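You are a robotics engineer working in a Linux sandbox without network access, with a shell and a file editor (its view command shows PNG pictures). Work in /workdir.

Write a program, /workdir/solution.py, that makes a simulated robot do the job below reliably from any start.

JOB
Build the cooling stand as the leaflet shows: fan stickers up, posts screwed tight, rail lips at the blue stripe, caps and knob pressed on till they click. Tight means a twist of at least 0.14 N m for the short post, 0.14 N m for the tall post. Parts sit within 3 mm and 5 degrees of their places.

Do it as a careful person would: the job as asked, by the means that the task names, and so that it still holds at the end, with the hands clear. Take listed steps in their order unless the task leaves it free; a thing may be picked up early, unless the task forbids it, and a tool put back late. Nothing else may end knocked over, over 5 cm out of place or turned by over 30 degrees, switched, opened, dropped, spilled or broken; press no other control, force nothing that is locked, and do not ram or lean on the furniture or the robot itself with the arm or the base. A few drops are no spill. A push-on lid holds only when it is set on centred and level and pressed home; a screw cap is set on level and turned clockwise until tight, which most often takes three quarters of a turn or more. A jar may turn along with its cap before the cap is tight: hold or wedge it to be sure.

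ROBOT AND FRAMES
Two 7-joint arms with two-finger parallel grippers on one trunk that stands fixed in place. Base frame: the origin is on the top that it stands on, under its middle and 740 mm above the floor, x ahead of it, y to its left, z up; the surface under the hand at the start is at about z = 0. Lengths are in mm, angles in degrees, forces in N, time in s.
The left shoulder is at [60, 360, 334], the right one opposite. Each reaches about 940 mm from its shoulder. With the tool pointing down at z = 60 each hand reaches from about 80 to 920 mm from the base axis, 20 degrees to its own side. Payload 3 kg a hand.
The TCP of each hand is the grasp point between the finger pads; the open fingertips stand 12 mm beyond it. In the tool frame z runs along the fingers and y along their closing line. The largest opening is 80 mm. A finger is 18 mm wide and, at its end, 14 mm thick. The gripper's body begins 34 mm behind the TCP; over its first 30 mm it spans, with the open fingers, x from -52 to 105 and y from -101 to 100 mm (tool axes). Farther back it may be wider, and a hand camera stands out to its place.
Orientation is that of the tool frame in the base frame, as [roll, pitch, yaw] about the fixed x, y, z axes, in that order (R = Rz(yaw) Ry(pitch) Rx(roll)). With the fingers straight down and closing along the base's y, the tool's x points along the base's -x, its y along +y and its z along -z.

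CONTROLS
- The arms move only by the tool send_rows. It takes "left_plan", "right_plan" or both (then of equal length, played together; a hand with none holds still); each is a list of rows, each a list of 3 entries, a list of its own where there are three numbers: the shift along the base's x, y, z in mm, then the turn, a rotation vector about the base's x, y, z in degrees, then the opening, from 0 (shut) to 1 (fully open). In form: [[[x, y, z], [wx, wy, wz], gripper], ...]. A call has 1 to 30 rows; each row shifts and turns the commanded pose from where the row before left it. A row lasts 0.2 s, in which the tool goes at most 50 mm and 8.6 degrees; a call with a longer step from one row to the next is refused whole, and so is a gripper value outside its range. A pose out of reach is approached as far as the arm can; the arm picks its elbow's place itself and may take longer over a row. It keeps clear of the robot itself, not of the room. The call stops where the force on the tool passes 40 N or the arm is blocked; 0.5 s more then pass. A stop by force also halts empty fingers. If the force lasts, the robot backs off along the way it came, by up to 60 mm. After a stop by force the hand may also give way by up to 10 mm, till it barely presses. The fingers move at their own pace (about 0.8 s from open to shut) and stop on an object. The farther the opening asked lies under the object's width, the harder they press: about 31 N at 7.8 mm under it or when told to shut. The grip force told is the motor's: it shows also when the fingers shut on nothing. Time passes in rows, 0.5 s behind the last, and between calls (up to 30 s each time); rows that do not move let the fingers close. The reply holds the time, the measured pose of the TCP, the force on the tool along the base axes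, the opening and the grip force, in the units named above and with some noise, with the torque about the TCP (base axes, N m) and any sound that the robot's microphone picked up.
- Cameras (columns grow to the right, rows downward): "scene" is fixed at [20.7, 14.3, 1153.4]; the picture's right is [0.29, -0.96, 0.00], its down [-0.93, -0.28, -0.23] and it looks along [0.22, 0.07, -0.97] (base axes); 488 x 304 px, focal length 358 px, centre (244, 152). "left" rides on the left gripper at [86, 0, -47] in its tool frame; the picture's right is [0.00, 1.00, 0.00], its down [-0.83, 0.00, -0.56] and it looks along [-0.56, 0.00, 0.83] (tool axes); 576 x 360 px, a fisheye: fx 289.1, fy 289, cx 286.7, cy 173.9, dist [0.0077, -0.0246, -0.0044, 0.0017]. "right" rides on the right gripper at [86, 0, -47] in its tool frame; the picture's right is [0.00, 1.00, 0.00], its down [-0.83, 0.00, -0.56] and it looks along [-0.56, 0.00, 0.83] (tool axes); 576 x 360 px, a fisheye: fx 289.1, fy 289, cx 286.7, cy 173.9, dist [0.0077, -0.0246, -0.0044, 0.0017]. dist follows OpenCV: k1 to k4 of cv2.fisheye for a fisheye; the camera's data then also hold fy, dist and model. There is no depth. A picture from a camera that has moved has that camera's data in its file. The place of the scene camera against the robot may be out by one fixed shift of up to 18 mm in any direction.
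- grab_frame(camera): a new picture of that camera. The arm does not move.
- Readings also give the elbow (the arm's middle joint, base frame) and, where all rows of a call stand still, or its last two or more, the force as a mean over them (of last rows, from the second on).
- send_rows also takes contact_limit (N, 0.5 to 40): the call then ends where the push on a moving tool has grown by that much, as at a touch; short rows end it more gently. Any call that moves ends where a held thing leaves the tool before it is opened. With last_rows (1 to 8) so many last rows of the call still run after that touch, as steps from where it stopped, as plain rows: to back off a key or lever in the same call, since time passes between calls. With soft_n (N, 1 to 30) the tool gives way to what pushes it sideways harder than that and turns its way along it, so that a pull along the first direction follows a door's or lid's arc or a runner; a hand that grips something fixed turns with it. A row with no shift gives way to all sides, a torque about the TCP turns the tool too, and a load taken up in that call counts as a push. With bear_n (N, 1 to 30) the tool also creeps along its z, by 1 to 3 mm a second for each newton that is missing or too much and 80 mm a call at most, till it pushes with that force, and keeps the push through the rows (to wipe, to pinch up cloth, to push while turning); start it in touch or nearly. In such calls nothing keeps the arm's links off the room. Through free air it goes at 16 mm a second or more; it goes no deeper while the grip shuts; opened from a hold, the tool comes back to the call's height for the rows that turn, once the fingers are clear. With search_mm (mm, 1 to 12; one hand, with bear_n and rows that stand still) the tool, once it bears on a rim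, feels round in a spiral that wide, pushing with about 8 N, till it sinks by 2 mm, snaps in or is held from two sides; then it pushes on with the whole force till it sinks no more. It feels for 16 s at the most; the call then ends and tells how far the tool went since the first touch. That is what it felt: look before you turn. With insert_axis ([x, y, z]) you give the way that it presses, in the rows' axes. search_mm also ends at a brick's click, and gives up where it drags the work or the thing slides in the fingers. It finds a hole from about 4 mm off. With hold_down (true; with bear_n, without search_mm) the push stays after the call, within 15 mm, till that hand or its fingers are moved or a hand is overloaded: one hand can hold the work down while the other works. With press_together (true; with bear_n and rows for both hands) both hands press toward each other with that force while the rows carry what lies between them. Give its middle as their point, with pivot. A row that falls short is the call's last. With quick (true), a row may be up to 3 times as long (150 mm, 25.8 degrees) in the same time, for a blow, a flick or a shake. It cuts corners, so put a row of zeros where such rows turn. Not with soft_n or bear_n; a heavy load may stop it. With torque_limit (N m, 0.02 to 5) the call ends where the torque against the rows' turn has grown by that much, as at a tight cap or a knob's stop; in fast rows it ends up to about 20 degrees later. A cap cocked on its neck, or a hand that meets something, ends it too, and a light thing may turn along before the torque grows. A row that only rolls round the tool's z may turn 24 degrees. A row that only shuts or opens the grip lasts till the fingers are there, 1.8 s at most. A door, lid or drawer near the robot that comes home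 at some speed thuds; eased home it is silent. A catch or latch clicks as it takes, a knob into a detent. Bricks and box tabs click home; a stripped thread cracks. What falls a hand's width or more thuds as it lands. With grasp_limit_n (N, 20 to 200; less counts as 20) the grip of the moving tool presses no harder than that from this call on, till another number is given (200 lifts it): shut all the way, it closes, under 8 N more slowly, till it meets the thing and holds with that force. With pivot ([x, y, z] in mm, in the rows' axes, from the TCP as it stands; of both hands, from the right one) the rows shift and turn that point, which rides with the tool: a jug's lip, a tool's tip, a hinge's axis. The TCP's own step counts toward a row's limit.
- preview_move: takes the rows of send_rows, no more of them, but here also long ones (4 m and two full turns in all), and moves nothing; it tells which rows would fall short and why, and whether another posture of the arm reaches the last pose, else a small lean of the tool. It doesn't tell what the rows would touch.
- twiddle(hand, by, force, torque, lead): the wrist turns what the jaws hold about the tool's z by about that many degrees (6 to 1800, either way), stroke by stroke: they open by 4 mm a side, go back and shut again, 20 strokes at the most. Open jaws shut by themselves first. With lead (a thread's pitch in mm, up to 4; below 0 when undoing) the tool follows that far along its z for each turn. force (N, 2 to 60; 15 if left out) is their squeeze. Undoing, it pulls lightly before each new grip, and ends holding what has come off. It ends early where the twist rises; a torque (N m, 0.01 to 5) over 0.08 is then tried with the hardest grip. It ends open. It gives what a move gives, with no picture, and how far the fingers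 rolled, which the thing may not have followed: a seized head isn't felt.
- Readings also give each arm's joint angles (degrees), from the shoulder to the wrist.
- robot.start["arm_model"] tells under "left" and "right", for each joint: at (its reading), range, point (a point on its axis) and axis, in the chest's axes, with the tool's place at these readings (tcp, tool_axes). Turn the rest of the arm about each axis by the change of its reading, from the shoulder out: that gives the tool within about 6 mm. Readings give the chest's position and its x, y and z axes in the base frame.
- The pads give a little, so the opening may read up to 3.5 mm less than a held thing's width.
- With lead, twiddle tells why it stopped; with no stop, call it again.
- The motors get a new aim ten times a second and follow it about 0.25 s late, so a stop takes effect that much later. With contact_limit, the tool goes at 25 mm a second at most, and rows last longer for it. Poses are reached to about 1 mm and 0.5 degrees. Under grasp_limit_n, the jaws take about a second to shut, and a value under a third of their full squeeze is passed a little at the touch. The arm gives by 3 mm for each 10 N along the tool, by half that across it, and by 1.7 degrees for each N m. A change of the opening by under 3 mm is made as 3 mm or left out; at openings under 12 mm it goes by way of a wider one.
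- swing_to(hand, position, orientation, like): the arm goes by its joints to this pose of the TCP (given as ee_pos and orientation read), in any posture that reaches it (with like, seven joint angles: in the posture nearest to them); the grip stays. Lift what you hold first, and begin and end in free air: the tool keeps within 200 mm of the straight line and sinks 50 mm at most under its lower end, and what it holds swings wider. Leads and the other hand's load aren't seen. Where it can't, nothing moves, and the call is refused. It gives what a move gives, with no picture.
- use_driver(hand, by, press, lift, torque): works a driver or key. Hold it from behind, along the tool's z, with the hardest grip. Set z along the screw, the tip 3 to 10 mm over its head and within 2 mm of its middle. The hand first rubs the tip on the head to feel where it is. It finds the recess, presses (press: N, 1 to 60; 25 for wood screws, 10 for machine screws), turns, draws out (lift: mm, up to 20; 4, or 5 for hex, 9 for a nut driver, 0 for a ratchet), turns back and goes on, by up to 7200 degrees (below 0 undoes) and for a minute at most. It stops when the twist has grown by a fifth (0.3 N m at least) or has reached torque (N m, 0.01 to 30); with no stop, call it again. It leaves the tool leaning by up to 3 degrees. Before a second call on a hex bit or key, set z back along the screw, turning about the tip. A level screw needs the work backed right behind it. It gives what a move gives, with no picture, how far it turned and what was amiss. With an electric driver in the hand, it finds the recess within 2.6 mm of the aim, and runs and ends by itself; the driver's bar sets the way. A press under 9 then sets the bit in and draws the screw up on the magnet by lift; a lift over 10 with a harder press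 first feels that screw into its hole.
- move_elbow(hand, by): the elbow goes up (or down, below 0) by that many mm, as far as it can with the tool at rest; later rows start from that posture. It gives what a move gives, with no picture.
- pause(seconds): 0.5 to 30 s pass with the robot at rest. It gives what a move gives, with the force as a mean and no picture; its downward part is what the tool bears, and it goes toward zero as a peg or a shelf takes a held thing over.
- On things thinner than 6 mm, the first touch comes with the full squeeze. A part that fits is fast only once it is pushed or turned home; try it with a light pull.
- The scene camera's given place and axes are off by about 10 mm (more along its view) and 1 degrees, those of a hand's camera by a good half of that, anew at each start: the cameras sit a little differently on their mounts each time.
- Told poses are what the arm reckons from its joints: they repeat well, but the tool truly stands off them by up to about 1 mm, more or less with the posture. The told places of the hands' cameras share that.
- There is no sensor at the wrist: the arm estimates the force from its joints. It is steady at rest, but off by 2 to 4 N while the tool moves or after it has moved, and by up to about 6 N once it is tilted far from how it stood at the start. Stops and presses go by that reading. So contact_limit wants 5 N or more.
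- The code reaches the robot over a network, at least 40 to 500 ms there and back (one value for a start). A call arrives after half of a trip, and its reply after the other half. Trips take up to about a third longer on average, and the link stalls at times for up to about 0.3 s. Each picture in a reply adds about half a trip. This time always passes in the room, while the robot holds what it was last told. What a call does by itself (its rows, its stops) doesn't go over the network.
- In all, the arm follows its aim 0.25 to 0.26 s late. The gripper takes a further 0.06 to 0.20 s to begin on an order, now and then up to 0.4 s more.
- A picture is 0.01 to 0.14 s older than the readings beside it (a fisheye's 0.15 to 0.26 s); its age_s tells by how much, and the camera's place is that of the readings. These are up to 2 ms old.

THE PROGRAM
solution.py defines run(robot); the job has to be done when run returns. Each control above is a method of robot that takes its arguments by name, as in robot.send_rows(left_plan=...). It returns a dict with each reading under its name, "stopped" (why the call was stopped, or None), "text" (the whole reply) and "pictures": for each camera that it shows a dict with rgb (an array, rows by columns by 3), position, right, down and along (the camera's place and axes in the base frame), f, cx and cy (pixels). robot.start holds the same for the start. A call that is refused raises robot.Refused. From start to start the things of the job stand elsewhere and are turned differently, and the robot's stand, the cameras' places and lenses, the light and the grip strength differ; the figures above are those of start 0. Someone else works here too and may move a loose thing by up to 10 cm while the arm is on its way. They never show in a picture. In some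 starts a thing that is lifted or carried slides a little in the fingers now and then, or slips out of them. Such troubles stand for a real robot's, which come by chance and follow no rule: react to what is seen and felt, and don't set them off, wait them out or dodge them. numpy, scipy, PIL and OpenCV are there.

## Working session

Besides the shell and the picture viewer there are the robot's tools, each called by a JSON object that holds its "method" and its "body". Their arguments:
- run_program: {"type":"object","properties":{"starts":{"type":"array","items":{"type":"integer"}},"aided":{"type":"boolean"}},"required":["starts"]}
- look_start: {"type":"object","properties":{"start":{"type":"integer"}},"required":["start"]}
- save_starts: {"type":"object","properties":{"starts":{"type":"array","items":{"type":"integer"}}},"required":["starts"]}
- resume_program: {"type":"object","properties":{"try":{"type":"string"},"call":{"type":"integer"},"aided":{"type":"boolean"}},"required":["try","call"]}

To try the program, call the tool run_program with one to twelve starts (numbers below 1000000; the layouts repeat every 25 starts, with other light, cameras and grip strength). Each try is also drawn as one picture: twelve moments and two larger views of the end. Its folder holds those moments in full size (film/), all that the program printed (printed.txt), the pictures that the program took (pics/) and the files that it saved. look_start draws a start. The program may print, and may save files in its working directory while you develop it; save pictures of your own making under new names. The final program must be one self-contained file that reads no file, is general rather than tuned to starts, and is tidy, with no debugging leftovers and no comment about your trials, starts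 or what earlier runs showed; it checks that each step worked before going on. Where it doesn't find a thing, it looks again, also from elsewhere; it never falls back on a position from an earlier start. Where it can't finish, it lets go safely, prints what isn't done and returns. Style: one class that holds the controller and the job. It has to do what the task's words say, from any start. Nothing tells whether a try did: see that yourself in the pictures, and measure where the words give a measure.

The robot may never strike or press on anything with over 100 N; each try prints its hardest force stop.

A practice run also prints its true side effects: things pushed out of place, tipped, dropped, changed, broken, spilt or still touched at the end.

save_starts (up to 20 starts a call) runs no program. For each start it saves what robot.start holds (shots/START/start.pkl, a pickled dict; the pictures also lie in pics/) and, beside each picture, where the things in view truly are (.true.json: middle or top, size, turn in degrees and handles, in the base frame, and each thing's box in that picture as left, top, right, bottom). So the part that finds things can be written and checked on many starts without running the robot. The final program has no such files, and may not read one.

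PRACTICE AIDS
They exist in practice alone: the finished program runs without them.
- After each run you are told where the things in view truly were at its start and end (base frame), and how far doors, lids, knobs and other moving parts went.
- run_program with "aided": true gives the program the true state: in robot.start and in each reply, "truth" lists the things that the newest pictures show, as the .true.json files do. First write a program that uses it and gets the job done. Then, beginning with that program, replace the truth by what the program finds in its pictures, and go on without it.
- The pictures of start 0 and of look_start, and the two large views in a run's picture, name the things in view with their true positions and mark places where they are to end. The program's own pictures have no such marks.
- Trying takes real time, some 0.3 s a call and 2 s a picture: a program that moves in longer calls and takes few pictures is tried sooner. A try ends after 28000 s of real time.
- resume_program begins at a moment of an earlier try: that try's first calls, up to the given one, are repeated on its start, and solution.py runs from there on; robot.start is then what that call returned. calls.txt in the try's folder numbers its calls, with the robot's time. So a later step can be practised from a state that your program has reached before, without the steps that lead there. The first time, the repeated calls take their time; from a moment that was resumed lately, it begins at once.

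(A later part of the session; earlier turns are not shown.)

```bash
cd /workdir; cat src/e_seeing.py; sed -n 1,136p src/c_recognise.py
```

```text
    # ------------------------------------------------------------------------------------------ finding things

    def look(self, hand):
        """A picture from a hand's camera at rest, with the camera's pose and what stands in its way."""
        self.send(hand, STILL)
        picture = self.robot.grab_frame(camera=hand)['pictures'][hand]
        told = frame(picture['position'])
        told[:3, :3] = np.array([picture['right'], picture['down'], picture['along']]).T
        tool = told @ inv(self.lens.setdefault(hand, inv(self.pose(hand)) @ told))
        blockers = placed(finger_solids(self.opening(hand)), tool) + CAMERA_STAND + ARM_BASE['left'] + ARM_BASE['right']
        for arm in HANDS:
            points = arm_points(arm_frames(arm, self.joints(arm)))
            blockers += [rod(2 * r, z - r, z + r, x, y) for (x, y, z), r in zip(points, ARM_RADII) if z < told[2, 3]]
        blockers += placed([box(150, 206, -110, 12, 30)], self.pose(OTHER[hand]))
        view = Record(rgb=picture['rgb'].astype(np.float32), focal=np.array([picture['f'], picture['fy']]),
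                      centre=np.array([picture['cx'], picture['cy']]), dist=list(picture['dist']), told=told,
                      camera=told @ self.mount.get(hand, np.eye(4)), tool=tool, blockers=blockers)
        if hand not in self.tint:
            self.tint[hand] = table_tint(view)
        view.tint, view.colours, view.gradients = self.tint[hand], colour_maps(view.rgb, self.tint[hand]), gradients(view.rgb)
        return view

    def look_at(self, hand, target, yaws, tilt, away):
        """A list with one picture of the target, or with none if the arm cannot get there."""
        return [self.look(hand)] if self.visit(hand, [viewpoint(target, yaw, tilt, away) for yaw in yaws]) else []

    def find_plate(self, views):
        """The plate is a grey slab with table round it and a blue stripe along one side."""
        colours, plate = top_view(views, PLATE_TOP), MODELS['plate']
        seated = [solid for seat in self.seats if seat.part for solid in placed(seat.part.model.solids, seat.pose)]

        def match(pose):
            inside = stencil(plate.solids, pose)
            rim = stencil(plate.solids, pose, 24) - stencil(plate.solids, pose, 6)
            stripe = stencil([box(200, 14, 0, 1, 0, -89)], pose)
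            return (mean_under(colours['green'], rim) + mean_under(colours['grey'] + colours['black'], inside)
                    + 0.5 * mean_under(colours['blue'], stripe))

        score, pose = best_places([frame(yaw=yaw) for yaw in range(0, 360, 4)], match, 1, 0)[0]
        if score < 1.3:
            raise Trouble('the plate was not found')
        return max((fit_pose(views, plate, way, (4, 4, 0, 0, 0, 1.5), blockers=placed(seated, way))
                    for way in (pose, pose @ frame(yaw=180))), key=lambda fit: fit.share).pose

    def calibrate(self, hand, views):
        """Works out how the hand's camera really sits on its mount, from pictures of the plate from several sides."""
        plate, spread = MODELS['plate'], np.array([10, 10, 0, 0, 0, 3, 6, 6, 8, 1, 1, 1.0])
        start, side = self.find_plate(views), 1 if hand == 'right' else -1
        self.place_plate(start)
        for yaw, tilt, away in ((0, 0, 230), (60, 25, 260), (120, 0, 230), (180, 0, 230), (-60, 0, 230)):
            views = views + self.look_at(hand, carry(start, (0, 0, PLATE_TOP)), side * yaw + np.array([0, -20, 20]),
                                         tilt, away)
        marks = []
        for view in views:
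            fit = fit_pose([view], plate, start, (12, 12, 6, 0.5, 0.5, 1.5))
            if fit.share > 0.45 and fit.count > 250:
                points = seen_edges(view, view.camera, plate, fit.pose, ())[::10, 0]
                marks.append((view, points, project(view, carry(inv(view.camera) @ fit.pose, points))))

        def scene(x, view):
            return altered(view.told, x[6:]), altered(start, x[:6])

        def misses(x):
            return np.concatenate([(project(view, carry(np.linalg.solve(*scene(x * spread, view)), points))
                                    - pixels).ravel() for view, points, pixels in marks] + [x])

        rough = least_squares(misses, 0 * spread, loss='cauchy', f_scale=2).x * spread
        fit = fit_edges(views, plate, lambda x, view: scene(rough + x, view), spread, reaches=(5, 4, 3, 2, 2))
        if fit.share < 0.55 or fit.doubt[6:9].max() > 1:
            raise Trouble(f'the {hand} camera could not be calibrated')
        self.mount[hand] = altered(np.eye(4), (rough + fit.x)[6:])
        for view in views:
            view.camera = view.told @ self.mount[hand]
        return views

    def place_plate(self, pose):
        """Notes where the plate is; what is seated on it goes with it."""
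        self.plate = pose
        for seat in self.seats:
            if seat.part:
                seat.part.pose = pose @ seat.end

    def find_furniture(self, views):
        """The leaflet's front edge, and the wall just beyond the table's right edge."""
        green = top_view(views, 0)['green']

        def match(pose):
            front, sheet = stencil([box(420, 24, 0, 1, 0, -14)], pose), stencil([box(420, 40, 0, 1, 0, 22)], pose)
            sides = stencil([box(26, 30, 0, 1, x, 10) for x in (-226, 226)], pose)
            return (mean_under(green, front) + mean_under(green, sides)) / 2 - mean_under(green, sheet)

        score, pose = best_places([frame(yaw=yaw) for yaw in range(-134, -45, 2)], match, 1, 0)[0]
        if score > 0.6:
            self.leaflet = pose
        table = MAP_CORNER[1] + MAP_STEP * np.flatnonzero(green[130:260].mean(0) > 0.6)
        self.edges = min(table[0], -540), max(table[-1], 540)

    def floor_under(self, spot):
        """The height of whatever a loose part would lie on there."""
        solids = self.things([part for part in self.parts if not part.seated])
        return max([0.0] + [pose[2, 3] + half[2] for pose, half, is_round in solids if half[0] > 14
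                            and distance([(pose, half, is_round)], np.array([[*spot[:2], pose[2, 3]]]))[0] < 0])

    def guesses(self, kind, colours, count):
        """Poses in which a part of this kind would explain a patch of colour that no known part explains."""
        model = MODELS[kind]
        known = [solid for part in self.parts if set(part.model.colours) & set(model.colours)
                 for solid in placed(part.model.solids, part.pose)]
        known += placed([box(440, 400, 0, 1, 0, 200)], self.leaflet) if self.leaflet is not None else []
        known += placed(MODELS['plate'].solids, self.plate) if 'grey' in model.colours else []
        table = box(820, self.edges[1] - self.edges[0], 0, 1, 340, np.mean(self.edges))
        colour = sum(colours[name] for name in model.colours) * cover([table]) * (1 - cover(known, 3))

        def match(pose):
            rim = stencil(model.solids, pose, 8) - stencil(model.solids, pose, 2)
            return mean_under(colour, stencil(model.solids, pose)) - mean_under(colour + colours['black'] / 4, rim)

        for poses in resting_poses(kind):
            for score, pose in best_places(poses, match, count, model.size.min() + 4):
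                centre = middle(model, pose)
                for floor in {self.floor_under(centre), 12 * (kind == 'guard')} if score > 0.2 else ():
                    yield resting(model, pose, floor)
                    if len(model.solids) > 1 and not (model.round and upright(pose)):
                        yield resting(model, altered(pose, (0, 0, 0, 0, 0, 180), frame(centre)), floor)

    def missing(self, kind):
        return sum(seat.kind == kind for seat in self.seats) - sum(part.kind == kind for part in self.parts)

    def find_parts(self, views):
        """Finds the parts that are not known, large ones first, so that small ones are not seen in them."""
        colours = top_view(views, 12)
        for kind in ('lipped rail', 'plain rail', 'fan', 'guard', 'tall post', 'short post', 'knob', 'cap'):
            model, wanted = MODELS[kind], self.missing(kind)
            fits = []
            for pose in self.guesses(kind, colours, wanted + 2) if wanted else ():
                near = sorted((view for view in views if in_sight(view, carry(pose, model.body))[1].mean() > 0.3),
                              key=lambda view: norm((view.camera - pose)[:3, 3]))[:4]
                fits.append(fit_pose(near, model, pose, planar(model, pose, 3), blockers=self.things()))
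                fits[-1].pose = right_way_up(near, model, fits[-1].pose)
            for fit in sorted(fits, key=lambda fit: -fit.score):
                others = [solid for part in self.parts for solid in placed(part.model.solids, part.pose)]
                if wanted and fit.score > 0.25 and distance(others, carry(fit.pose, model.body)).min() > 0:
                    self.parts.append(Record(kind=kind, model=model, pose=fit.pose, seated=False))
                    wanted -= 1
        raised_guards = [part.pose[:3, 3] for part in self.parts if part.kind == 'guard' and 6 < part.pose[2, 3] < 18]
        if len(raised_guards) > 1 and not self.clutter:
            one, other = max(itertools.combinations(raised_guards, 2), key=lambda pair: norm(pair[0] - pair[1]))
            self.clutter = placed([box(norm(one - other) + 110, 34, -12, 0)], frame((one + other) / 2, heading(one - other)))

    def survey(self):
        """Looks over the whole table with both hands and finds the plate, the furniture and the loose parts."""
        views, shift = [], SURVEY_SHIFTS[self.surveys % len(SURVEY_SHIFTS)]
        self.surveys += 1
        for hand in HANDS:
            self.grip(hand, 80)
            own = [view for spot in SURVEY[hand] for view in self.look_at(hand, (*np.add(spot, shift), 0), [0], 34, 420)]
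            views += own if hand in self.mount else self.calibrate(hand, own)
        self.place_plate(self.find_plate(views))
        self.find_furniture(views)
        self.find_parts(views)
        for kind in filter(self.missing, MODELS):
            spot = middle(MODELS[kind], self.search(views, kind, np.zeros(3), 1000)[0])
            self.lost.append(Record(kind=kind, spot=spot, reaches=[FAR]))
        self.surveyed = True

    def look_round(self, spot, away):
        """Pictures of a spot from above and from several sides."""
        views, sides = [], [(0, 34, 30), (0, -5, 0), (95, -5, 0), (180, -5, 0), (-95, -5, 0)]
        for hand, farther in itertools.product(sorted(HANDS, key=lambda hand: self.pose(hand)[2, 3]), (0, 70)):
            if len(views) < 4 + bool(farther):
                self.grip(hand, 80)
                for yaw, tilt, back in list(sides):
                    own = self.look_at(hand, spot, yaw + np.array([0, -30, 30]), tilt, away + back + farther)
                    views, sides = views + own, [side for side in sides if not own or side != (yaw, tilt, back)]
        return views

    def search(self, views, kind, spot, reach):
        """The most likely pose of a part that is not known, within some reach of a spot, and its rating."""
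        model, known, found = MODELS[kind], self.things() + self.room()[2::2], []
        for view in views:
            add_evidence(view, model, self.plate, known)
        low, high = np.maximum(spot[:2] - reach, (-80, self.edges[0])), np.minimum(spot[:2] + reach, (760, self.edges[1]))
        while len(found) < 2 and all(rating < 2 for _, rating in found):
            found.append(recognise(views, model, known, low, np.maximum(high, low + 20), self.chance))
        return max(found, key=lambda one: one[1])

    def seek(self, lost):
        """Looks for a part round the spot where it was last seen, and then closely at what was found."""
        model, close = MODELS[lost.kind], lost.reaches[0] == NEAR
        spot = lost.spot if close else np.r_[lost.spot[:2], self.floor_under(lost.spot) + 10]
        views = self.look_round(spot, 140 + model.size.max() / 3 if close else 230) if self.missing(lost.kind) else []
        if len(views) < 2:
            return
        pose, rating = self.search(views, lost.kind, spot, lost.reaches[0])
        spins = np.degrees(1 / np.maximum(np.roll(model.size, 1), np.roll(model.size, 2)))
        fit = fit_pose(views, model, pose, (1, 1, 1, *spins), pose @ model.solids[0][0], self.things())
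        if close and rating > 1.1 and fit.share > 0.5:
            pose = levelled(model, fit.pose) if lean_of(model, fit.pose) < 2 * spins[0] else fit.pose
            self.admit(Record(kind=lost.kind, model=model, pose=right_way_up(views, model, pose), seated=False))
        elif not close and rating > 0.5:
            self.lost.insert(0, Record(kind=lost.kind, spot=middle(model, fit.pose), reaches=[NEAR]))
        elif lost.reaches[1:]:
            self.lost.insert(0, Record(kind=lost.kind, spot=spot, reaches=lost.reaches[1:]))

    def admit(self, part):
        """Notes a part that was found again. It may have fallen into a seat."""
        self.parts.append(part)
        for seat, angle in itertools.product(self.seats, part.model.turns):
            end = seat.pose @ frame(yaw=angle)
            off = carry(inv(self.plate @ end) @ part.pose, part.model.hull) - part.model.hull
            if (seat.kind == part.kind and not seat.part and not part.seated
                    and norm(off[:, :2], axis=1).max() < 2.5 + 1.5 * part.model.round and off[:, 2].max() < seat.proud):
                self.occupy(seat, part, end)

# ---------------------------------------------------------------------------------------------------- fallen parts

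NEAR, FAR = 40, 270                                 # reaches of the search for a lost part
CUBE_TURNS = Rotation.create_group('O')


def rays(view):
    """Points 1 mm from the camera, seen through every second pixel."""
    bent = (np.moveaxis(np.indices(view.rgb.shape[:2])[::-1, ::2, ::2], 0, -1) + 0.5 - view.centre) / view.focal
    radius, angles = norm(bent, axis=-1, keepdims=True), np.linspace(0, 1.3, 60)
    angle = np.interp(radius, angles * np.polyval([*view.dist[::-1], 1], angles ** 2), angles)
    return carry(view.camera, np.dstack([bent / radius * np.sin(angle), np.cos(angle)]))


def morph(image, how, size):
    return cv2.morphologyEx(image, how, cv2.getStructuringElement(cv2.MORPH_ELLIPSE, (size, size)))


def grille(view):
    """How much each pixel lies in a fine pattern like that of a guard."""
    light = blurred(view.rgb.min(2), 0.6)
    high, low = morph(light, cv2.MORPH_CLOSE, 9), morph(light, cv2.MORPH_OPEN, 9)
    pattern = morph((high - low) / (high + 0.5 * np.exp(view.tint[2])), cv2.MORPH_CLOSE, 3)
    return ramp(morph(pattern, cv2.MORPH_OPEN, 15), 0.06, 0.2)


def darkness(view, ground, step):
    """How much darker each pixel is than the bare ground round it."""
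    light = tints(view.rgb, 0.9)[..., 2]
    shade = light - np.median(light[ground]) if ground.any() else 0 * light
    for _ in range(3):
        weight = ground * (shade > -step) * (shade < 2 * step) + np.float32(1e-4)
        shade = light - blurred(light * weight, 30) / blurred(weight, 30)
    return ramp(-shade, step, 2.5 * step)


def add_evidence(view, model, plate, known):
    """Notes for each pixel how much it looks like the part, and how far away the known thing behind it is."""
    solids = [box(3000, 3000, -50, 0)] + placed(MODELS['plate'].solids + PLATE_MARKS, plate) + known + view.blockers
    hits = np.vstack([np.float32(entries(solids, view.camera[:3, 3], rows, 0.5)) for rows in np.array_split(rays(view), 20)])
    depth, first, over_plate = (layer.repeat(2, 0).repeat(2, 1)
                                for layer in (hits.min(-1).clip(0, 2000), hits.argmin(-1), hits[..., 1] < np.inf))
    colours = dict(view.colours)
    colours['grey'] = grille(view)
    colours['black'] = (np.where(over_plate, darkness(view, first == 1, 0.14), darkness(view, first == 0, 0.28))
                        * (1 - colours['blue']) * (1 - colours['red']) * (1 - 0.4 * colours['green']))
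    likeness = np.minimum(sum(colours[name] for name in model.colours), 1)
    view.evidence = np.float32(np.dstack([likeness * (0.6 + 0.4 * cv2.erode(np.float32(first < 2), None)), depth]))


def evidence_at(view, points):
    """The pixels of points, how much the picture looks like the part there, and whether nothing known hides them."""
    local = carry(inv(view.camera), points)
    pixels = project(view, local)
    likeness, depth = np.moveaxis(sample(view.evidence, pixels), -1, 0)
    return pixels, likeness, in_picture(view, pixels) & (norm(local, axis=-1) < depth + 2.5)


def likely_spots(views, low, high, count, chance):
    """Random spots over a stretch of the table, most of them where all the pictures look like the part."""
    grid, odds = np.moveaxis(np.mgrid[low[0]:high[0]:4, low[1]:high[1]:4, 4:110:4], (3, 0), (0, 3)), []
    for level in grid:
        likeness, seen = np.swapaxes([evidence_at(view, level)[1:] for view in views], 0, 1)
        odds.append((likeness * seen).sum(0) / (seen.sum(0) + 0.5))
    best = np.argsort(odds, axis=None)[-4000:]
    odds = np.ravel(odds)[best].astype(float) ** 5 + 1e-9
    return grid.reshape(-1, 3)[chance.choice(best, count, p=odds / odds.sum())]


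def rate(views, model, known, spots, turns, gradients=(), bonus=0.0):
    """How well the part explains the pictures at each of many poses: by the patch it covers and by its edges.

    A pose in which it lies level earns the bonus, and one inside a known thing is marked down.
    """
    axes, centre = turns.as_matrix().transpose(0, 2, 1), middle(model, np.eye(4))
    skin, outward = (model.skin[:, 0] - centre) @ axes + spots[:, None], model.skin[:, 1] @ axes
    edges = model.edges[np.random.default_rng(0).permutation(len(model.edges))[:240]]
    rim, along, one, other = (edges[:, 0] - centre) @ axes + spots[:, None], *(edges[:, i] @ axes for i in (1, 2, 3))
    total = 0
    for view, products in itertools.zip_longest(views, gradients):
        eye = view.camera[:3, 3] - spots
        _, likeness, seen = evidence_at(view, skin)
        facing = np.maximum(np.einsum('nij,nj->ni', outward, eye / norm(eye, axis=1, keepdims=True)), 0)
        total = total + 7.3 * (facing * seen * (likeness - 0.45)).mean(1)
        if products is not None:
            eye = view.camera[:3, 3] - rim
            pixels, _, seen = evidence_at(view, rim)
            way = project(view, carry(inv(view.camera), rim + 0.1 * along)) - pixels
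            sharp = sharpness(sample(products, pixels), way / (norm(way, axis=-1, keepdims=True) + 1e-9))
            seen &= ((one * eye).sum(-1) > 0) != ((other * eye).sum(-1) > 0)
            total = total + 3 * (seen * (sharp - 0.3)).mean(1) / model.shown
    up = np.abs(axes[..., 2])
    level = np.maximum(up[:, 2], norm(up[:, :2], axis=1)) if model.round else up.max(1)
    return total / len(views) + bonus * ramp(level, 0.96, 1) ** 3 - 3 * (distance(known, spots) < 1)


def recognise(views, model, known, low, high, chance):
    """Searches a stretch of the table for a part that may lie in any way. Gives the best pose and its rating."""
    count = 6000
    spots, angles = likely_spots(views, low, high, count, chance), chance.uniform(0, 1, (count, 3))
    turns = Rotation.from_euler('zxz', angles ** (1, 3, 1) * (6.3, 1.5, 6.3)) * CUBE_TURNS[chance.integers(24, size=count)]
    scores = np.concatenate([rate(views, model, known, spots[i:i + 500], turns[i:i + 500]) for i in range(0, count, 500)])
    steps = np.r_[np.maximum(model.size / 50, 1), 2 / np.maximum(np.roll(model.size, 1), np.roll(model.size, 2))]
    for count, blur, width, bonus in ((300, 0, 6, 0), (120, 2, 4, 0), (60, 1, 2.5, 0.25), (30, 0.3, 1.2, 0.25)):
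        best, gradients = np.argsort(-scores)[:count], [blurred(view.gradients, blur) for view in views if blur]
        spots, turns = spots[best], turns[best]
        scores = rate(views, model, known, spots, turns, gradients, bonus)
        for _ in range(60 if blur else 25):
            move = chance.normal(0, steps * chance.uniform(0, width, (count, 1))) * chance.integers(2, size=(count, 6))
            toss = CUBE_TURNS[chance.integers(24, size=count)].as_rotvec() * (chance.uniform(size=(count, 1)) < 0.15)
            shifted, turned = spots + turns.apply(move[:, :3]), turns * Rotation.from_rotvec(move[:, 3:])
            turned = turned * Rotation.from_rotvec(toss)
            tried = rate(views, model, known, shifted, turned, gradients, bonus)
            better, scores = (tried > scores)[:, None], np.maximum(tried, scores)
            spots = np.where(better, shifted, spots)
            turns = Rotation.from_quat(np.where(better, turned.as_quat(), turns.as_quat()))
    best = scores.argmax()
    pose = nudged(frame(spots[best]), (0, 0, 0), turns[best].as_rotvec(degrees=True))
    return pose @ frame(-middle(model, np.eye(4))), scores[best]


def right_way_up(views, model, pose):
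    """The pose, or the pose turned over: a fan has its sticker on top, a cap or the knob its hole underneath."""
    votes = 0 if model.badge else pose[2, 2] - model.least_up
    for view, side in itertools.product(views, (1, -1) if model.badge else ()):
        end = pose @ model.solids[0][0] @ frame((0, 0, side * model.size[2] / 2))
        (inner, seen), (outer, _) = (in_sight(view, carry(end, circle(size * model.badge, 0, 0, 0)[:, 0])) for size in (0.4, 2.1))
        if model.round:
            top = ramp(sample(view.rgb, inner)[:, 0].mean() / (sample(view.rgb, outer)[:, 0].mean() + 1), 0.6, 1)
        else:
            top = sample(view.colours['orange'], inner).mean()
        eye = carry(inv(end), view.camera[:3, 3])
        votes += side * seen.mean() * max(side * eye[2] / norm(eye) - 0.2, 0) * (top - 0.5)
    return pose if votes >= 0 else overturned(model, pose)
```

```bash
cd /workdir; cat src/d_motion.py; cat dev/dbg.py
```

```text
class Trouble(Exception):
    """A step could not be carried out."""


class StandBuilder:
    """Drives both arms, keeps track of where things are, and builds the stand."""

    def __init__(self, robot):
        self.robot = robot
        self.now = dict(robot.start)
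        self.limits = np.array(robot.start['arm_model']['right']['range'])
        self.jaws = dict.fromkeys(HANDS, 1.0)
        self.held = dict.fromkeys(HANDS)
        self.free_air = dict.fromkeys(HANDS, 0.0)       # the height from which each hand last came straight down
        self.lens, self.mount, self.tint = {}, {}, {}   # each camera's told place in its hand, its error, its table tint
        self.plate = self.leaflet = None
        self.edges = -540, 540
        self.seats = seats()
        self.parts, self.clutter = [], []
        self.lost = []                                  # where parts were last seen that have to be looked for
        self.surveys, self.surveyed = 0, False
        self.clicked = False
        self.stances = {}
        self.chance = np.random.default_rng(0)
        self.shunned, self.taken_spots = [], []

    # ------------------------------------------------------------------------------------------ readings and rows

    def pose(self, hand):
        roll, pitch, yaw = self.now[hand + '_orientation']
        return frame(self.now[hand + '_ee_pos'], yaw, pitch, roll)

    def joints(self, hand):
        return np.array(self.now[hand + '_joint angles'])

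    def opening(self, hand):
        return self.now[hand + '_gripper_width']

    def note(self, reply):
        """Takes in the robot's reply to a move. Tells whether the move ran to its end."""
        self.now = reply
        self.clicked |= 'snap' in reply['text'].partition('heard')[2].partition('\n')[0]
        for hand, part in self.held.items():
            if part and (self.opening(hand) < part.width - 6 or 'left the tool' in reply['text']):
                self.held[hand], part.pose = None, self.pose(hand) @ part.grasp
                self.lose(part, f'slipped out of the {hand} hand', [FAR])
        return not reply['stopped'] and 'out of reach' not in reply['text']

    def lose(self, part, why, reaches=(NEAR, FAR)):
        """Gives up the present step, since the part has to be looked for."""
        self.forget(part, reaches)
        raise Trouble(f'the {part.kind} {why}')

    def forget(self, part, reaches=(NEAR, FAR)):
        """Notes that a part has to be looked for, within each of the reaches in turn."""
        self.parts = [other for other in self.parts if other is not part]
        self.lost.append(Record(kind=part.kind, spot=middle(part.model, part.pose), reaches=reaches))
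        for seat in self.seats:
            if seat.part is part:
                seat.part, seat.done = None, False

    def plan(self, hand, rows):
        return {hand + '_plan': [[shift.tolist(), spin.tolist(), self.jaws[hand]] for shift, spin in rows]}

    def send(self, hand, rows, **options):
        """Plays rows of (shift, spin). Tells whether nothing stopped them."""
        return all(self.note(self.robot.send_rows(**self.plan(hand, rows[i:i + 30]), **options))
                   for i in range(0, len(rows), 30))

    def rows_to(self, hand, goal, step):
        shift, spin = difference(self.pose(hand), goal)
        count = int(max(1, np.ceil(norm(shift) / step), np.ceil(norm(spin) / 8)))
        return [(shift / count, spin / count)] * count

    def glide(self, hand, goal, tries=1):
        """Goes straight to a pose through free air, and corrects while the measured pose is off."""
        for _ in range(tries):
            if not self.send(hand, self.rows_to(hand, goal, 20) + STILL):
                raise Trouble(f'the {hand} hand was held up')
            if norm((goal - self.pose(hand))[:2, 3]) < 0.45:
                return

    def lower(self, hand, goal, step):
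        """Feels its way down to a pose. Gives the height by which the hand stays above it."""
        for _ in range(3):
            before = self.pose(hand)[2, 3]
            if self.send(hand, self.rows_to(hand, goal, step) + STILL, contact_limit=10):
                break
            if before - self.pose(hand)[2, 3] < 1.5:
                break
        return self.pose(hand)[2, 3] - goal[2, 3]

    def rise(self, hand):
        """Draws the hand back up into free air."""
        pose, way = self.pose(hand), raised if self.held[hand] else backed
        height, self.free_air[hand] = self.free_air[hand] - pose[2, 3], 0
        if height > 5:
            self.send(hand, self.rows_to(hand, way(pose, height), 15) + STILL)

    def allows(self, hand, rows):
        """Whether the robot can play the rows in full."""
        return 'fall short' not in self.robot.preview_move(**self.plan(hand, rows))['text']

    def grip(self, hand, width):
        self.jaws[hand] = float(np.clip(width / 80, 0, 1))
        self.send(hand, STILL)

    # ------------------------------------------------------------------------------------------ keeping clear

    def room(self):
        """The walls and the leaflet. Until the leaflet is found, the whole back of the table counts as taken."""
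        walls = [box(3000, 200, 0, 2000, 0, self.edges[0] - 135), box(200, 3000, 0, 2000, 890)]
        if self.leaflet is not None:
            return walls + placed(LEAFLET_BULK, self.leaflet)
        return walls + [solid for y in (-400, 0, 400) for solid in placed(LEAFLET_BULK, frame((470, y, 0), -90))]

    def fixtures(self):
        return self.room() + CAMERA_STAND + ARM_BASE['left'] + ARM_BASE['right']

    def things(self, without=()):
        """The plate and the parts that are not in a hand."""
        solids = [solid for part in self.parts if not any(part is other for other in (*without, *self.held.values()))
                  for solid in placed(part.model.solids, part.pose)]
        if self.plate is not None:
            solids += placed(MODELS['plate'].solids + PLATE_PARTS, self.plate)
        return solids + self.clutter

    def arm_gap(self, hand, links, other_joints):
        """How far the arm's links stay from the room, from the robot and from the things on the table."""
        points = arm_points(links)
        far = ARM_LINKS >= 3
        heights = points[..., 2] - ARM_RADII
        gaps = [(distance(self.room() + CAMERA_STAND + ARM_BASE[OTHER[hand]], points) - ARM_RADII).min(-1),
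                (distance(ARM_BASE[hand], points[:, far]) - ARM_RADII[far]).min(-1), heights.min(-1) - 30,
                (distance([BASE_COLUMNS[hand == 'left']], points) - ARM_RADII).min(-1) - 22,
                sphere_gap(points, ARM_RADII, *arm_spheres(OTHER[hand], other_joints)) - 10]
        if heights.min() < 140:
            gaps.append((distance(self.things(), points[:, far]) - ARM_RADII[far]).min(-1))
        return np.minimum.reduce(gaps)

    def self_gap(self, links, shape):
        """How far the wrist, the hand and its load stay from the shoulder and the upper arm."""
        points = arm_points(links)
        outer = np.concatenate([points[:, -5:], on_link(links[-1], shape)], axis=1)
        inner = ARM_LINKS <= 1
        gaps = norm(outer[:, :, None] - points[:, None, inner], axis=-1) - ARM_RADII[inner]
        return (gaps.min(2) - np.r_[ARM_RADII[-5:] + (22, 22, 0, 0, 0), shape[:, 3]]).min(1) - 8

    def fixed_gap(self, points, radii, without=()):
        """How far spheres stay from the things, the room and the robot's bases, which bulge out over their feet."""
        bulge = np.where(radii > 4, radii + 28, 22 * ramp(points[..., 2], 15, 60))
        return np.minimum.reduce([distance(self.things(without), points) - radii, distance(BASE_COLUMNS, points) - bulge,
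                                  distance(self.fixtures(), points) - radii - 4]).min(-1)

    def hand_gap(self, hand, points, radii, other_joints, without=()):
        """How far spheres on the hand stay from everything but the table."""
        return np.minimum(self.fixed_gap(points, radii, without),
                          sphere_gap(points, radii, *arm_spheres(OTHER[hand], other_joints)) - 10)

    def strain(self, hand, joints):
        """What speaks against each posture: joints near their ends, an elbow swung out, a singular arm, little room."""
        links = arm_frames(hand, joints)
        gap = np.minimum(self.arm_gap(hand, links, parked(OTHER[hand], links[-1][0][0])),
                         self.self_gap(links, HAND_BODY[-7:]))
        spare = np.minimum(joints - self.limits[:, 0], self.limits[:, 1] - joints)
        jacobian = np.stack([np.c_[np.cross(axes[..., 2], links[-1][0] - origin) / 300, axes[..., 2]]
                             for origin, axes in links[:7]], axis=1)
        weakest = np.linalg.svd(jacobian, compute_uv=False)[:, -1]
        cost = ((np.maximum(25 - spare, 0) / 12) ** 2).sum(1) + (0.15 / weakest) ** 2 + (joints[:, 2] / 70) ** 2 \
            + (joints[:, 4] / 130) ** 2 + (np.maximum(45 - gap, 0) / 25) ** 2
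        return np.where(gap > 5, cost, np.inf)

    def reach(self, hand, poses):
        """The cost of a straight run through the poses, and the postures in which it best begins and ends."""
        first = track = cost = None
        for pose in poses:
            joints = postures(hand, pose, self.limits)
            if not len(joints):
                return np.inf, None
            strain = self.strain(hand, joints)
            if first is None:
                first, track, cost = joints, joints, strain
                continue
            jumps = cdist(track, joints)
            nearest = jumps.argmin(1)
            track, cost = joints[nearest], np.maximum(cost, strain[nearest]) + (jumps.min(1) / 50) ** 4
        best = (cost + norm(first - self.joints(hand), axis=1) / (50 if self.held[hand] else 500)).argmin()
        return (cost[best], np.array([first[best], track[best]])) if cost[best] < 25 else (np.inf, None)

    def way_gaps(self, hand, joints, other=None):
        """The least gap of arm, hand and load in each of the postures."""
        shape = np.vstack([HAND_BODY, finger_points(self.opening(hand))[::3]])
        part = self.held[hand]
        if part is not None:
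            edge = part.model.edges[:, 0]
            load = carry(part.grasp, edge[np.linspace(0, len(edge) - 1, 60).astype(int)])
            shape = np.vstack([shape, np.c_[load, np.full(len(load), 2)]])
        links = arm_frames(hand, joints)
        points, other = on_link(links[-1], shape), self.joints(OTHER[hand]) if other is None else other
        return np.minimum.reduce([self.arm_gap(hand, links, other) + 10, self.self_gap(links, shape) + 10,
                                  self.hand_gap(hand, points, shape[:, 3], other),
                                  (points[..., 2] - shape[:, 3]).min(1) - 10])

    def way_is_clear(self, hand, start, end):
        """Whether a swing of all joints from one posture to another keeps clear; near its ends it may be as tight."""
        joints = np.linspace(start, end, int(np.abs(end - start).max() / 4) + 3)
        gaps, share = self.way_gaps(hand, joints), np.linspace(0, 1, len(joints))
        wanted = np.minimum(22, np.minimum(gaps[0] + 60 * share, gaps[-1] + 60 * (1 - share)) - 6)
        return bool((gaps >= np.maximum(wanted, min(gaps[0], gaps[-1], 2) - 1)).all())

    def stops(self, hand, start, goal):
        """Postures that a way may pass through: over its ends and its line, drawn back, and scattered between."""
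        ends, wishes = [tool_pose(hand, start), tool_pose(hand, goal)], []
        for pose, joints in zip(ends, (start, goal)):
            outward = (pose[:3, 3] - SHOULDER * (MIRROR if hand == 'left' else 1)) * [1, 1, 0]
            shifts = [out * outward / norm(outward) + [0, 0, up]
                      for out, up in ((0, 35), (0, 70), (0, 180), (60, 40), (130, 130), (-110, 110))]
            wishes += [(nudged(pose, shift), joints) for shift in shifts]
        shift, spin = difference(*ends)
        for share, out, up in itertools.product((0.25, 0.5, 0.75), (0, 90), (15, 50)):
            wishes.append((nudged(ends[0], share * shift + [out, 0, up], share * spin), start + share * (goal - start)))
        options = [(postures(hand, pose, self.limits), joints) for pose, joints in wishes]
        stops = [found[norm(found - joints, axis=1).argmin()] for found, joints in options if len(found)]
        drawn = [np.r_[np.clip(mix[0] + mix[2], -20, 50), HOME[1:6], mix[6]] for mix in np.linspace(start, goal, 3)]
        drawn += [np.r_[end[0], np.clip(end[1], -60, -10), end[2], 125, end[4], 80, end[6]] for end in (start, goal)]
        stops += drawn + [(stop + end) / 2 for stop in drawn for end in (start, goal)]
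        yield stops
        chance = np.random.default_rng(0)
        scattered = np.array(stops)[chance.integers(len(stops), size=80)] + chance.normal(0, 20, (80, 7))
        yield stops + list(np.clip(scattered, self.limits[:, 0] + 6, self.limits[:, 1] - 6))

    def route(self, hand, goal):
        """Postures that lead to the goal by clear swings, or None. A part is carried low where there is a choice."""
        start = self.joints(hand)
        if not self.held[hand] and self.way_is_clear(hand, start, goal):
            return [goal]
        wanted = np.clip(self.way_gaps(hand, np.array([start, goal])).min(), 12, 25)
        for stops in self.stops(hand, start, goal):
            stops = np.vstack([start, goal, np.array(stops)[self.way_gaps(hand, np.array(stops)) >= wanted]])
            queue, done = [(0.0, 0.0, [0])], set()
            while queue:
                _, length, way = heapq.heappop(queue)
                if way[-1] in done or (len(way) > 1 and not self.way_is_clear(hand, *stops[way[-2:]])):
                    continue
                if way[-1] == 1:
                    return stops[way[1:]]
                done.add(way[-1])
                peaks = arm_frames(hand, np.linspace(stops[way[-1]], stops, 5))[-1][0][..., 2].max(0)
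                lengths = length + 15 + norm(stops - stops[way[-1]], axis=1) * (np.maximum(peaks / 130, 1) ** 2
                                                                                if self.held[hand] else 1)
                for i in set(range(len(stops))) - done:
                    heapq.heappush(queue, (lengths[i] + 1.3 * norm(stops[i] - goal) + 15 * (i != 1), lengths[i], way + [i]))
        return None

    def swing(self, hand, goal, splits=3):
        """Swings to a posture; in halves where the tool would stray, or where the robot would choose another posture."""
        start, pose = self.joints(hand), tool_pose(hand, goal)
        links = arm_frames(hand, np.linspace(start, goal, 13))
        elbow, wrist, tcp = links[3][0], links[5][0], links[-1][0]
        stray = norm(tcp - np.linspace(tcp[0], tcp[-1], 13), axis=1).max()
        sinks = tcp[:, 2].min() < min(tcp[0, 2], tcp[-1, 2]) - 30 or elbow[-1, 2] < min(elbow[0, 2] - 40, wrist[-1, 2] + 30)
        if not splits or (stray < 130 and not sinks):
            angles = Rotation.from_matrix(pose[:3, :3]).as_euler('xyz', degrees=True)
            try:
                reply = self.robot.swing_to(hand=hand, position=pose[:3, 3].tolist(), orientation=angles.tolist(),
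                                            like=goal.tolist())
            except self.robot.Refused:
                if not splits:
                    return self.glide(hand, pose)
            else:
                if not self.note(reply) or norm(arm_frames(hand, self.joints(hand))[3][0] - elbow[-1]) > 70:
                    raise Trouble(f'the {hand} arm did not reach its posture')
                return
        self.swing(hand, (start + goal) / 2, splits - 1)
        self.swing(hand, goal, splits - 1)

    def follow(self, hand, goal):
        way = self.route(hand, goal)
        if way is None:
            raise Trouble(f'the {hand} arm finds no clear way')
        for stop in way:
            self.swing(hand, stop)

    def make_way(self, hand, track, later=()):
        """Parks the other arm so that it leaves room for some postures, and if it can for later ones as well."""
        def room(rest, postures):
            return min(sphere_gap(*arm_spheres(hand, joints), *arm_spheres(other, rest)) for joints in postures)

        other, both = OTHER[hand], [*track, *later]
        rests = [parked(other, tool_pose(hand, joints)[:3, 3]) for joints in both]
        enough = min(room(rests[0], track) - 2, 50)
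        rests = [self.joints(other)] * bool(self.pose(other)[2, 3] > 450) + rests
        rest = max((rest for rest in rests if room(rest, track) > enough), key=lambda rest: min(room(rest, both), 50))
        if np.abs(self.joints(other) - rest).max() > 4:
            if self.route(other, rest) is None:
                self.follow(hand, np.r_[WAITING, self.joints(hand)[6]])
            self.follow(other, rest)

    def travel(self, hand, track, later=()):
        """Takes the other arm out of the way, then swings to the first of some postures."""
        self.make_way(hand, track, later)
        self.follow(hand, track[0])

    def visit(self, hand, poses):
        """Travels to the easiest of the poses. Tells whether one could be reached."""
        options = [self.reach(hand, [pose]) for pose in poses]
        for _, track in sorted((option for option in options if option[1] is not None), key=lambda o: o[0]):
            if self.way_gaps(hand, track, parked(OTHER[hand], tool_pose(hand, track[0])[:3, 3]))[0] > 15:
                try:
                    self.travel(hand, track)
                    return True
                except Trouble:
                    continue
        return False


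import pickle, time, traceback, sys
np.set_printoptions(suppress=True,precision=1,linewidth=190)
LOG=open('debug.log','w')
def log(*a): print(*a,file=LOG,flush=True)
class Logger:
    def __init__(s,robot): s.robot=robot; s.start=robot.start; s.Refused=robot.Refused; s.n=0; s.last=None
    def __getattr__(s,name):
        def call(**k):
            s.n+=1; d={a:(b if not a.endswith('plan') else (len(b),np.sum([x[0] for x in b],0).round(1).tolist(),np.sum([x[1] for x in b],0).round(1).tolist(),round(b[-1][2],2))) for a,b in k.items()}
            d={a:np.round(b).astype(int).tolist() if isinstance(b,list) else b for a,b in d.items()}
            head=f"  #{s.n} {name} {' '.join(f'{a[:6]}={b}' for a,b in d.items())}"
            try: r=getattr(s.robot,name)(**k)
            except s.Refused as e: log(head,'REFUSED',e); raise
            h=k.get('hand') or ('left' if 'left_plan' in k else 'right')
            if name=='grab_frame': s.last=r
            if h+'_ee_pos' in r:
                extra=[l for l in r['text'].split('\n') if not l.startswith(('stops so far','hardest press','left_','right_','chest','t:','left joints','right joints','head'))]
                log(head,f"-> t{r['t']} {r[h+'_ee_pos']} {r[h+'_orientation']} F{r[h+'_contact_force']} T{r[h+'_torque'][2]} w{r[h+'_gripper_width']} g{r[h+'_grip_force']} q{np.round(r[h+'_joint angles']).astype(int).tolist()} {' | '.join(extra)}")
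            else: log(head, r['text'][:300] if 'fall short' in r.get('text','') else '')
            return r
        return call
_fit=fit_pose
KIND={id(m):k for k,m in MODELS.items()}
FITS=[]; VIEWS=[]; SEEKS=[]
def fit_pose(views,model,pose,spread,pivot=None,blockers=()):
    f=_fit(views,model,pose,spread,pivot,blockers); who=sys._getframe(1).f_code.co_name
    if who in ('pick_up','find_in_hand','find_seat','check_seat'):
        log(f' fit {who} {KIND[id(model)]} v{views[0].n} x{f.x} d{f.doubt[:3]} share {f.share:.2f} n{f.count} fill {f.filled:.2f}')
        FITS.append((who,[v.n for v in views],KIND[id(model)],pose,spread,pivot,list(blockers),f.pose))
    return f
def brief(p): return (p.kind,middle(p.model,p.pose).round().astype(int).tolist(),p.pose[2,:3].round(2).tolist() if p.pose[2,2]<.999 else 'up')+(('SEATED',) if p.seated else ())
class Dbg(StandBuilder):
    def look(s,hand):
        v=super().look(hand); v.n=len(VIEWS); v.hand=hand; v.truth=s.robot.last.get('truth'); log(f' view {v.n}')
        d={k:x for k,x in vars(v).items() if k not in ('colours','gradients')}; d['rgb']=cv2.imencode('.png',d['rgb'].astype(np.uint8))[1]; VIEWS.append(d)
        return v
    def state(s): return dict(plate=s.plate,leaflet=s.leaflet,edges=s.edges,clutter=list(s.clutter),parts=[(p.kind,p.pose,p.seated) for p in s.parts],seats=[next((i for i,p in enumerate(s.parts) if p is t.part),None) for t in s.seats])
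    def survey(s):
        old=list(s.parts); rec=dict(s.state(),kind=None,first=len(VIEWS),call=s.robot.n); super().survey(); SEEKS.append(dict(rec,last=len(VIEWS),found=s.state()))
        log(f'SURVEY #{s.robot.n} plate',s.plate[:2,3],round(heading(s.plate[:,0]),1),[brief(p) for p in s.parts if not any(p is o for o in old)] if old else f'{len(s.parts)} parts, leaflet {s.leaflet is not None}')
    def seek(s,lost):
        s.rated=None; old=list(s.parts); rec=dict(s.state(),kind=lost.kind,spot=lost.spot,first=len(VIEWS),call=s.robot.n); t0=time.process_time(); super().seek(lost); SEEKS.append(dict(rec,last=len(VIEWS),found=s.state()))
        log(f'SEEK {len(SEEKS)-1} #{s.robot.n} v{rec["first"]}-{len(VIEWS)-1} {time.process_time()-t0:.0f}s',lost.kind,lost.spot.round(),lost.reaches,s.rated,[brief(p) for p in s.parts if not any(p is o for o in old)])
    def search(s,*a):
        r=super().search(*a); s.rated=(round(float(r[1]),1),middle(MODELS[a[1]],r[0]).round().tolist()); return r
    def show(s,tag,m,seat):
        if m and m.push: log(f'{tag} #{s.robot.n} PUSH {m.push.part.kind} at',middle(m.push.part.model,m.push.part.pose).round(),'by',m.push.shift.round(),m.hand[0],f'cost {m.cost:.0f} tilt {tilt_of(getattr(m.push,"pose",m.part.pose)@m.grip):.0f} height {m.push.behind[2,3]:.0f} with','fingers' if m.part is m.push.part else m.part.kind)
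        elif m: log(f'{tag} #{s.robot.n} {m.part.kind} at',middle(m.part.model,m.part.pose).round(),m.hand[0],f'cost {m.cost:.0f} tilts {m.tilts}','seat' if m.rest is None else 'table',seat.pose[:3,3] if m.rest is None else m.rest[:3,3].round())
        return m
    def next_move(s,seat): return s.show('MOVE',super().next_move(seat),seat)
    def onward(s,h,seat): return s.show('ONWARD',super().onward(h,seat),seat)
    def stroke(s,h,axis,angle):
        t=super().stroke(h,axis,angle); log(f' stroke {angle} twist {t:.2f}'); return t
    def attempt(s,action,*a):
        try: action(*a); return True
        except (Trouble,s.robot.Refused) as e: log(f'TROUBLE #{s.robot.n} v{len(VIEWS)-1}',e)
        except Exception as e: log(f'TROUBLE BUG #{s.robot.n}',traceback.format_exc())
        return False
    def finish(s,t0):
        log('END',s.now['t'],f'{time.time()-t0:.0f}s real {time.process_time():.0f}s cpu',s.robot.n,'calls','left:',[t.kind for t in s.seats if not t.done])
        pickle.dump(dict(views=VIEWS,fits=FITS,seeks=SEEKS,tint=s.tint,mount=s.mount,start={k:v for k,v in s.robot.start.items() if k!='pictures'}),open('dump.pkl','wb'))
BUILDER=Dbg
def run(robot):
    s=BUILDER(Logger(robot)); t0=time.time()
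    try: s.build()
    finally: s.finish(t0)
```

```bash
cd /workdir; grep -n -A14 "^def finger_solids\|^def finger_points\|^HAND_BODY" src/a_geometry.py | head -70; cat dev/t46.py; cat dev/t47.py | head -30; tail -12 runs/026_start22/debug.log | grep -E "^(MODE|DROP|RESULT|MOVE|ONWARD|TROUBLE|SEEK|SURVEY|END)" | cut -c1-200;  grep -E "^(DROP|RESULT|MOVE|ONWARD|TROUBLE|SEEK|SURVEY|END)" runs/026_start22/debug.log | tail -12 | cut -c1-170
```

```text
168:HAND_BODY = spheres(((-13, 13), np.linspace(-95, 95, 14), -41, 11), (0, np.linspace(-78, 78, 6), (-64, -88), 31),
169-                    (92, 0, -66, 22), (55, 0, -83, 14), (-47, (-11, 11), (-51, -76), 8),
170-                    (0, 0, (-135, -170), 49), (0, (-68, 68), -130, 28))
171-CAMERA_STAND = [rod(116, 0, 58), rod(60, 0, 90), box(190, 60, 82, 101, -26),
172-                (frame((-4, 0, 100), 0, -10) @ frame((0, 0, 450)), np.array([20, 20, 450.0]), True)]
173-ARM_BASE = {hand: [box(166, 190, 0, 30, -11, y), box(154, 150, 0, 140, -17, y), rod(150, 0, 145, 60, y),
174-                   rod(122, 0, 395, 60, y)] for hand, y in zip(HANDS, (360, -360))}
175-BASE_COLUMNS = [rod(150, 0, 145, 60, y) for y in (360, -360)]
176-
177-
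178-def link_turn(index, angle):
179-    return turn('x', LINK_TWIST[index]) @ turn('z', angle)
180-
181-
182-def arm_frames(hand, joints):
--
232:def finger_points(opening):
233-    """Small spheres over both fingers."""
234-    one = spheres(((-9, 0, 9), (0, 7, 14), (12, 3), 1), ((-9, 9), (0, 15), -6, 1), ((-6, 6), 19, (-17, -27), 8))
235-    one[:, 1] += opening / 2
236-    return np.vstack([one, one * [1, -1, 1, 1]])
237-
238-
239:def finger_solids(opening):
240-    """What the hand hides from its own camera."""
241-    return [box(46, 206, -110, -33)] + [solid for side in (-1, 1) for solid in (
242-        box(18, 15, -8, 12, 0, side * (opening / 2 + 7.5)), box(22, 20, -22, -4, 0, side * (opening / 2 + 15)),
243-        box(22, 16, -34, -20, 0, side * (opening / 2 + 20)))]
244-
245-
246-def postures(hand, pose, limits, step=4.0):
247-    """The joint angles that give a tool pose, for a spread of angles of the last joint."""
248-    side = MIRROR if hand == 'left' else np.ones(3)
249-    tcp, axes = pose[:3, 3] * side, pose[:3, :3] * side * side[:, None]
250-    in_plane = heading(tcp - SHOULDER) - heading(axes[:, 1]) + 90
251-    last = np.arange(limits[6, 0] + (in_plane - limits[6, 0]) % step, limits[6, 1], step) + JOINT_ZERO[6]
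252-    a7, branch = np.tile(last, 2), np.repeat([1, -1], len(last))
253-    link6 = axes @ TOOL_TURN.T @ link_turn(6, a7).transpose(0, 2, 1)
from drops import *
from fake import Fake
F={}
for k in (0,1): F.update(pickle.load(open(f'/workdir/dev/found{k}.pkl','rb')))
def setup(run,i):
    D,S=case(run,i); b=StandBuilder(Fake(D['start'])); b.robot.preview_move=lambda **k: dict(text='')
    b.plate,b.leaflet,b.edges=S['plate'],S['leaflet'],S['edges']; b.clutter=list(S['clutter'])
    b.parts=[Record(kind=k,model=MODELS[k],pose=P,seated=st) for k,P,st in S['parts'] if st or k!=S['kind']]
    for seat,j in zip(b.seats,S['seats']):
        if j is not None: seat.part=True
    p=Record(kind=S['kind'],model=MODELS[S['kind']],pose=F[run,i],seated=False); b.parts.append(p)
    return b,p,next(s for s in b.seats if s.kind==p.kind and not s.part)
if __name__=='__main__':
  for run,i in (CASES[int(sys.argv[1])::2] if len(sys.argv[1])==1 else [('019_start'+a.split(':')[0],int(a.split(':')[1])) for a in sys.argv[1:]]):
    b,p,seat=setup(run,i); t0=time.time(); t=lambda P:f"{np.degrees(np.arccos(np.clip(P[2,2],-1,1))):.0f}"
    o=f'{run[9:]}:{i} {p.kind} t{t(p.pose)} z{middle(p.model,p.pose)[2]:.0f}: '
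    try:
        for k in range(5):
            m=b.next_move(seat)
            if m.push:
                q=m.push.part; tip=m.push.behind[2,3]>0; o+=f"{'tip' if tip else 'shove' if q is m.part else 'rake'} {m.hand[0]}{m.cost:.0f} {norm(m.push.shift):.0f}; "
                q.pose=nudged(q.pose,m.push.shift)
                if tip: q.pose=resting(q.model,frame(q.pose[:3,3],heading(q.pose[:,0])))
                continue
            o+=('' if m.part is p else f'[{m.part.kind}]')+f'{m.hand[0]}{m.cost:.0f}{m.tilts}'.replace(' ','')
            if m.rest is None: o+=' SEAT'; break
            m.part.pose=settled(m.part.model,m.rest); o+=f'>t{t(m.part.pose)} '
    except Trouble as e: o+=f'!! {e}'
    print(o,f'{time.time()-t0:.0f}s',flush=True)
from t46 import *
ims=[]
for a in sys.argv[1:]:
    run,i='019_start'+a.split(':')[0],int(a.split(':')[1]); b,p,seat=setup(run,i); D,S=case(run,i)
    c=middle(p.model,p.pose); print(a,c,'plate',carry(inv(b.plate),c),'axes in plate',(inv(b.plate)@p.pose)[:3,:3].T.round(2).tolist(),'leaflet',carry(inv(b.leaflet),c),'bases',[round(norm(c[:2]-x)) for x in ((0,0),(60,360),(60,-360))])
    v=view(D,S['first'],False); ims.append(overlay(v,[(p.model,p.pose,())],.9,text=a))
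cv2.imwrite('/workdir/m.png',grid(ims,2))
SEEK 31 #912 v192-196 11s tall post [ 351. -281.   33.] (40, 270) (2.4, [351.0, -280.0, 33.0]) [('tall post', [351, -281, 33], 'up')]
MOVE #912 tall post at [ 351. -281.   33.] l cost 5 tilts (0, 0) seat [-128.   72.   24.]
TROUBLE #912 v196 (ready)
RESULT tall post table ready 158 calls
END 1765.5 1544s real 485s cpu 912 calls left: ['fan', 'guard', 'guard', 'guard', 'cap', 'cap', 'cap', 'cap', 'cap', 'cap', 'knob', 'short post', 'short post', 'tall post', 'tall post', 'lipped rail',
DROP tall post table tilt 75 v43 [ 256. -375.  139.]
SEEK 27 #777 v167-170 10s tall post [ 256. -375.  139.] [270] (2.5, [239.0, -441.0, 13.0]) []
SEEK 28 #800 v171-174 17s tall post [ 239. -441.   12.] [40] (0.7, [231.0, -372.0, 27.0]) []
SURVEY #829 plate [294.3  93.8] -95.5 [('tall post', [219, -353, 13], [-1.0, 0.0, 0.0])]
MOVE #829 tall post at [ 219. -353.   13.] r cost 32 tilts (0, 0) table [ 331. -302.   13.]
SEEK 30 #869 v185-189 12s tall post [ 348. -274.   13.] (40, 270) (2.6, [353.0, -277.0, 13.0]) [('tall post', [353, -277, 13], [-0.93, 0.38, 0.0])]
MOVE #869 tall post at [ 353. -277.   13.] l cost 5 tilts (-32, 58) table [ 351. -281.    0.]
SEEK 31 #912 v192-196 11s tall post [ 351. -281.   33.] (40, 270) (2.4, [351.0, -280.0, 33.0]) [('tall post', [351, -281, 33], 'up')]
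MOVE #912 tall post at [ 351. -281.   33.] l cost 5 tilts (0, 0) seat [-128.   72.   24.]
TROUBLE #912 v196 (ready)
RESULT tall post table ready 158 calls
END 1765.5 1544s real 485s cpu 912 calls left: ['fan', 'guard', 'guard', 'guard', 'cap', 'cap', 'cap', 'cap', 'cap', 'cap', 'knob', 'short post', 'short post', 'tall post
```

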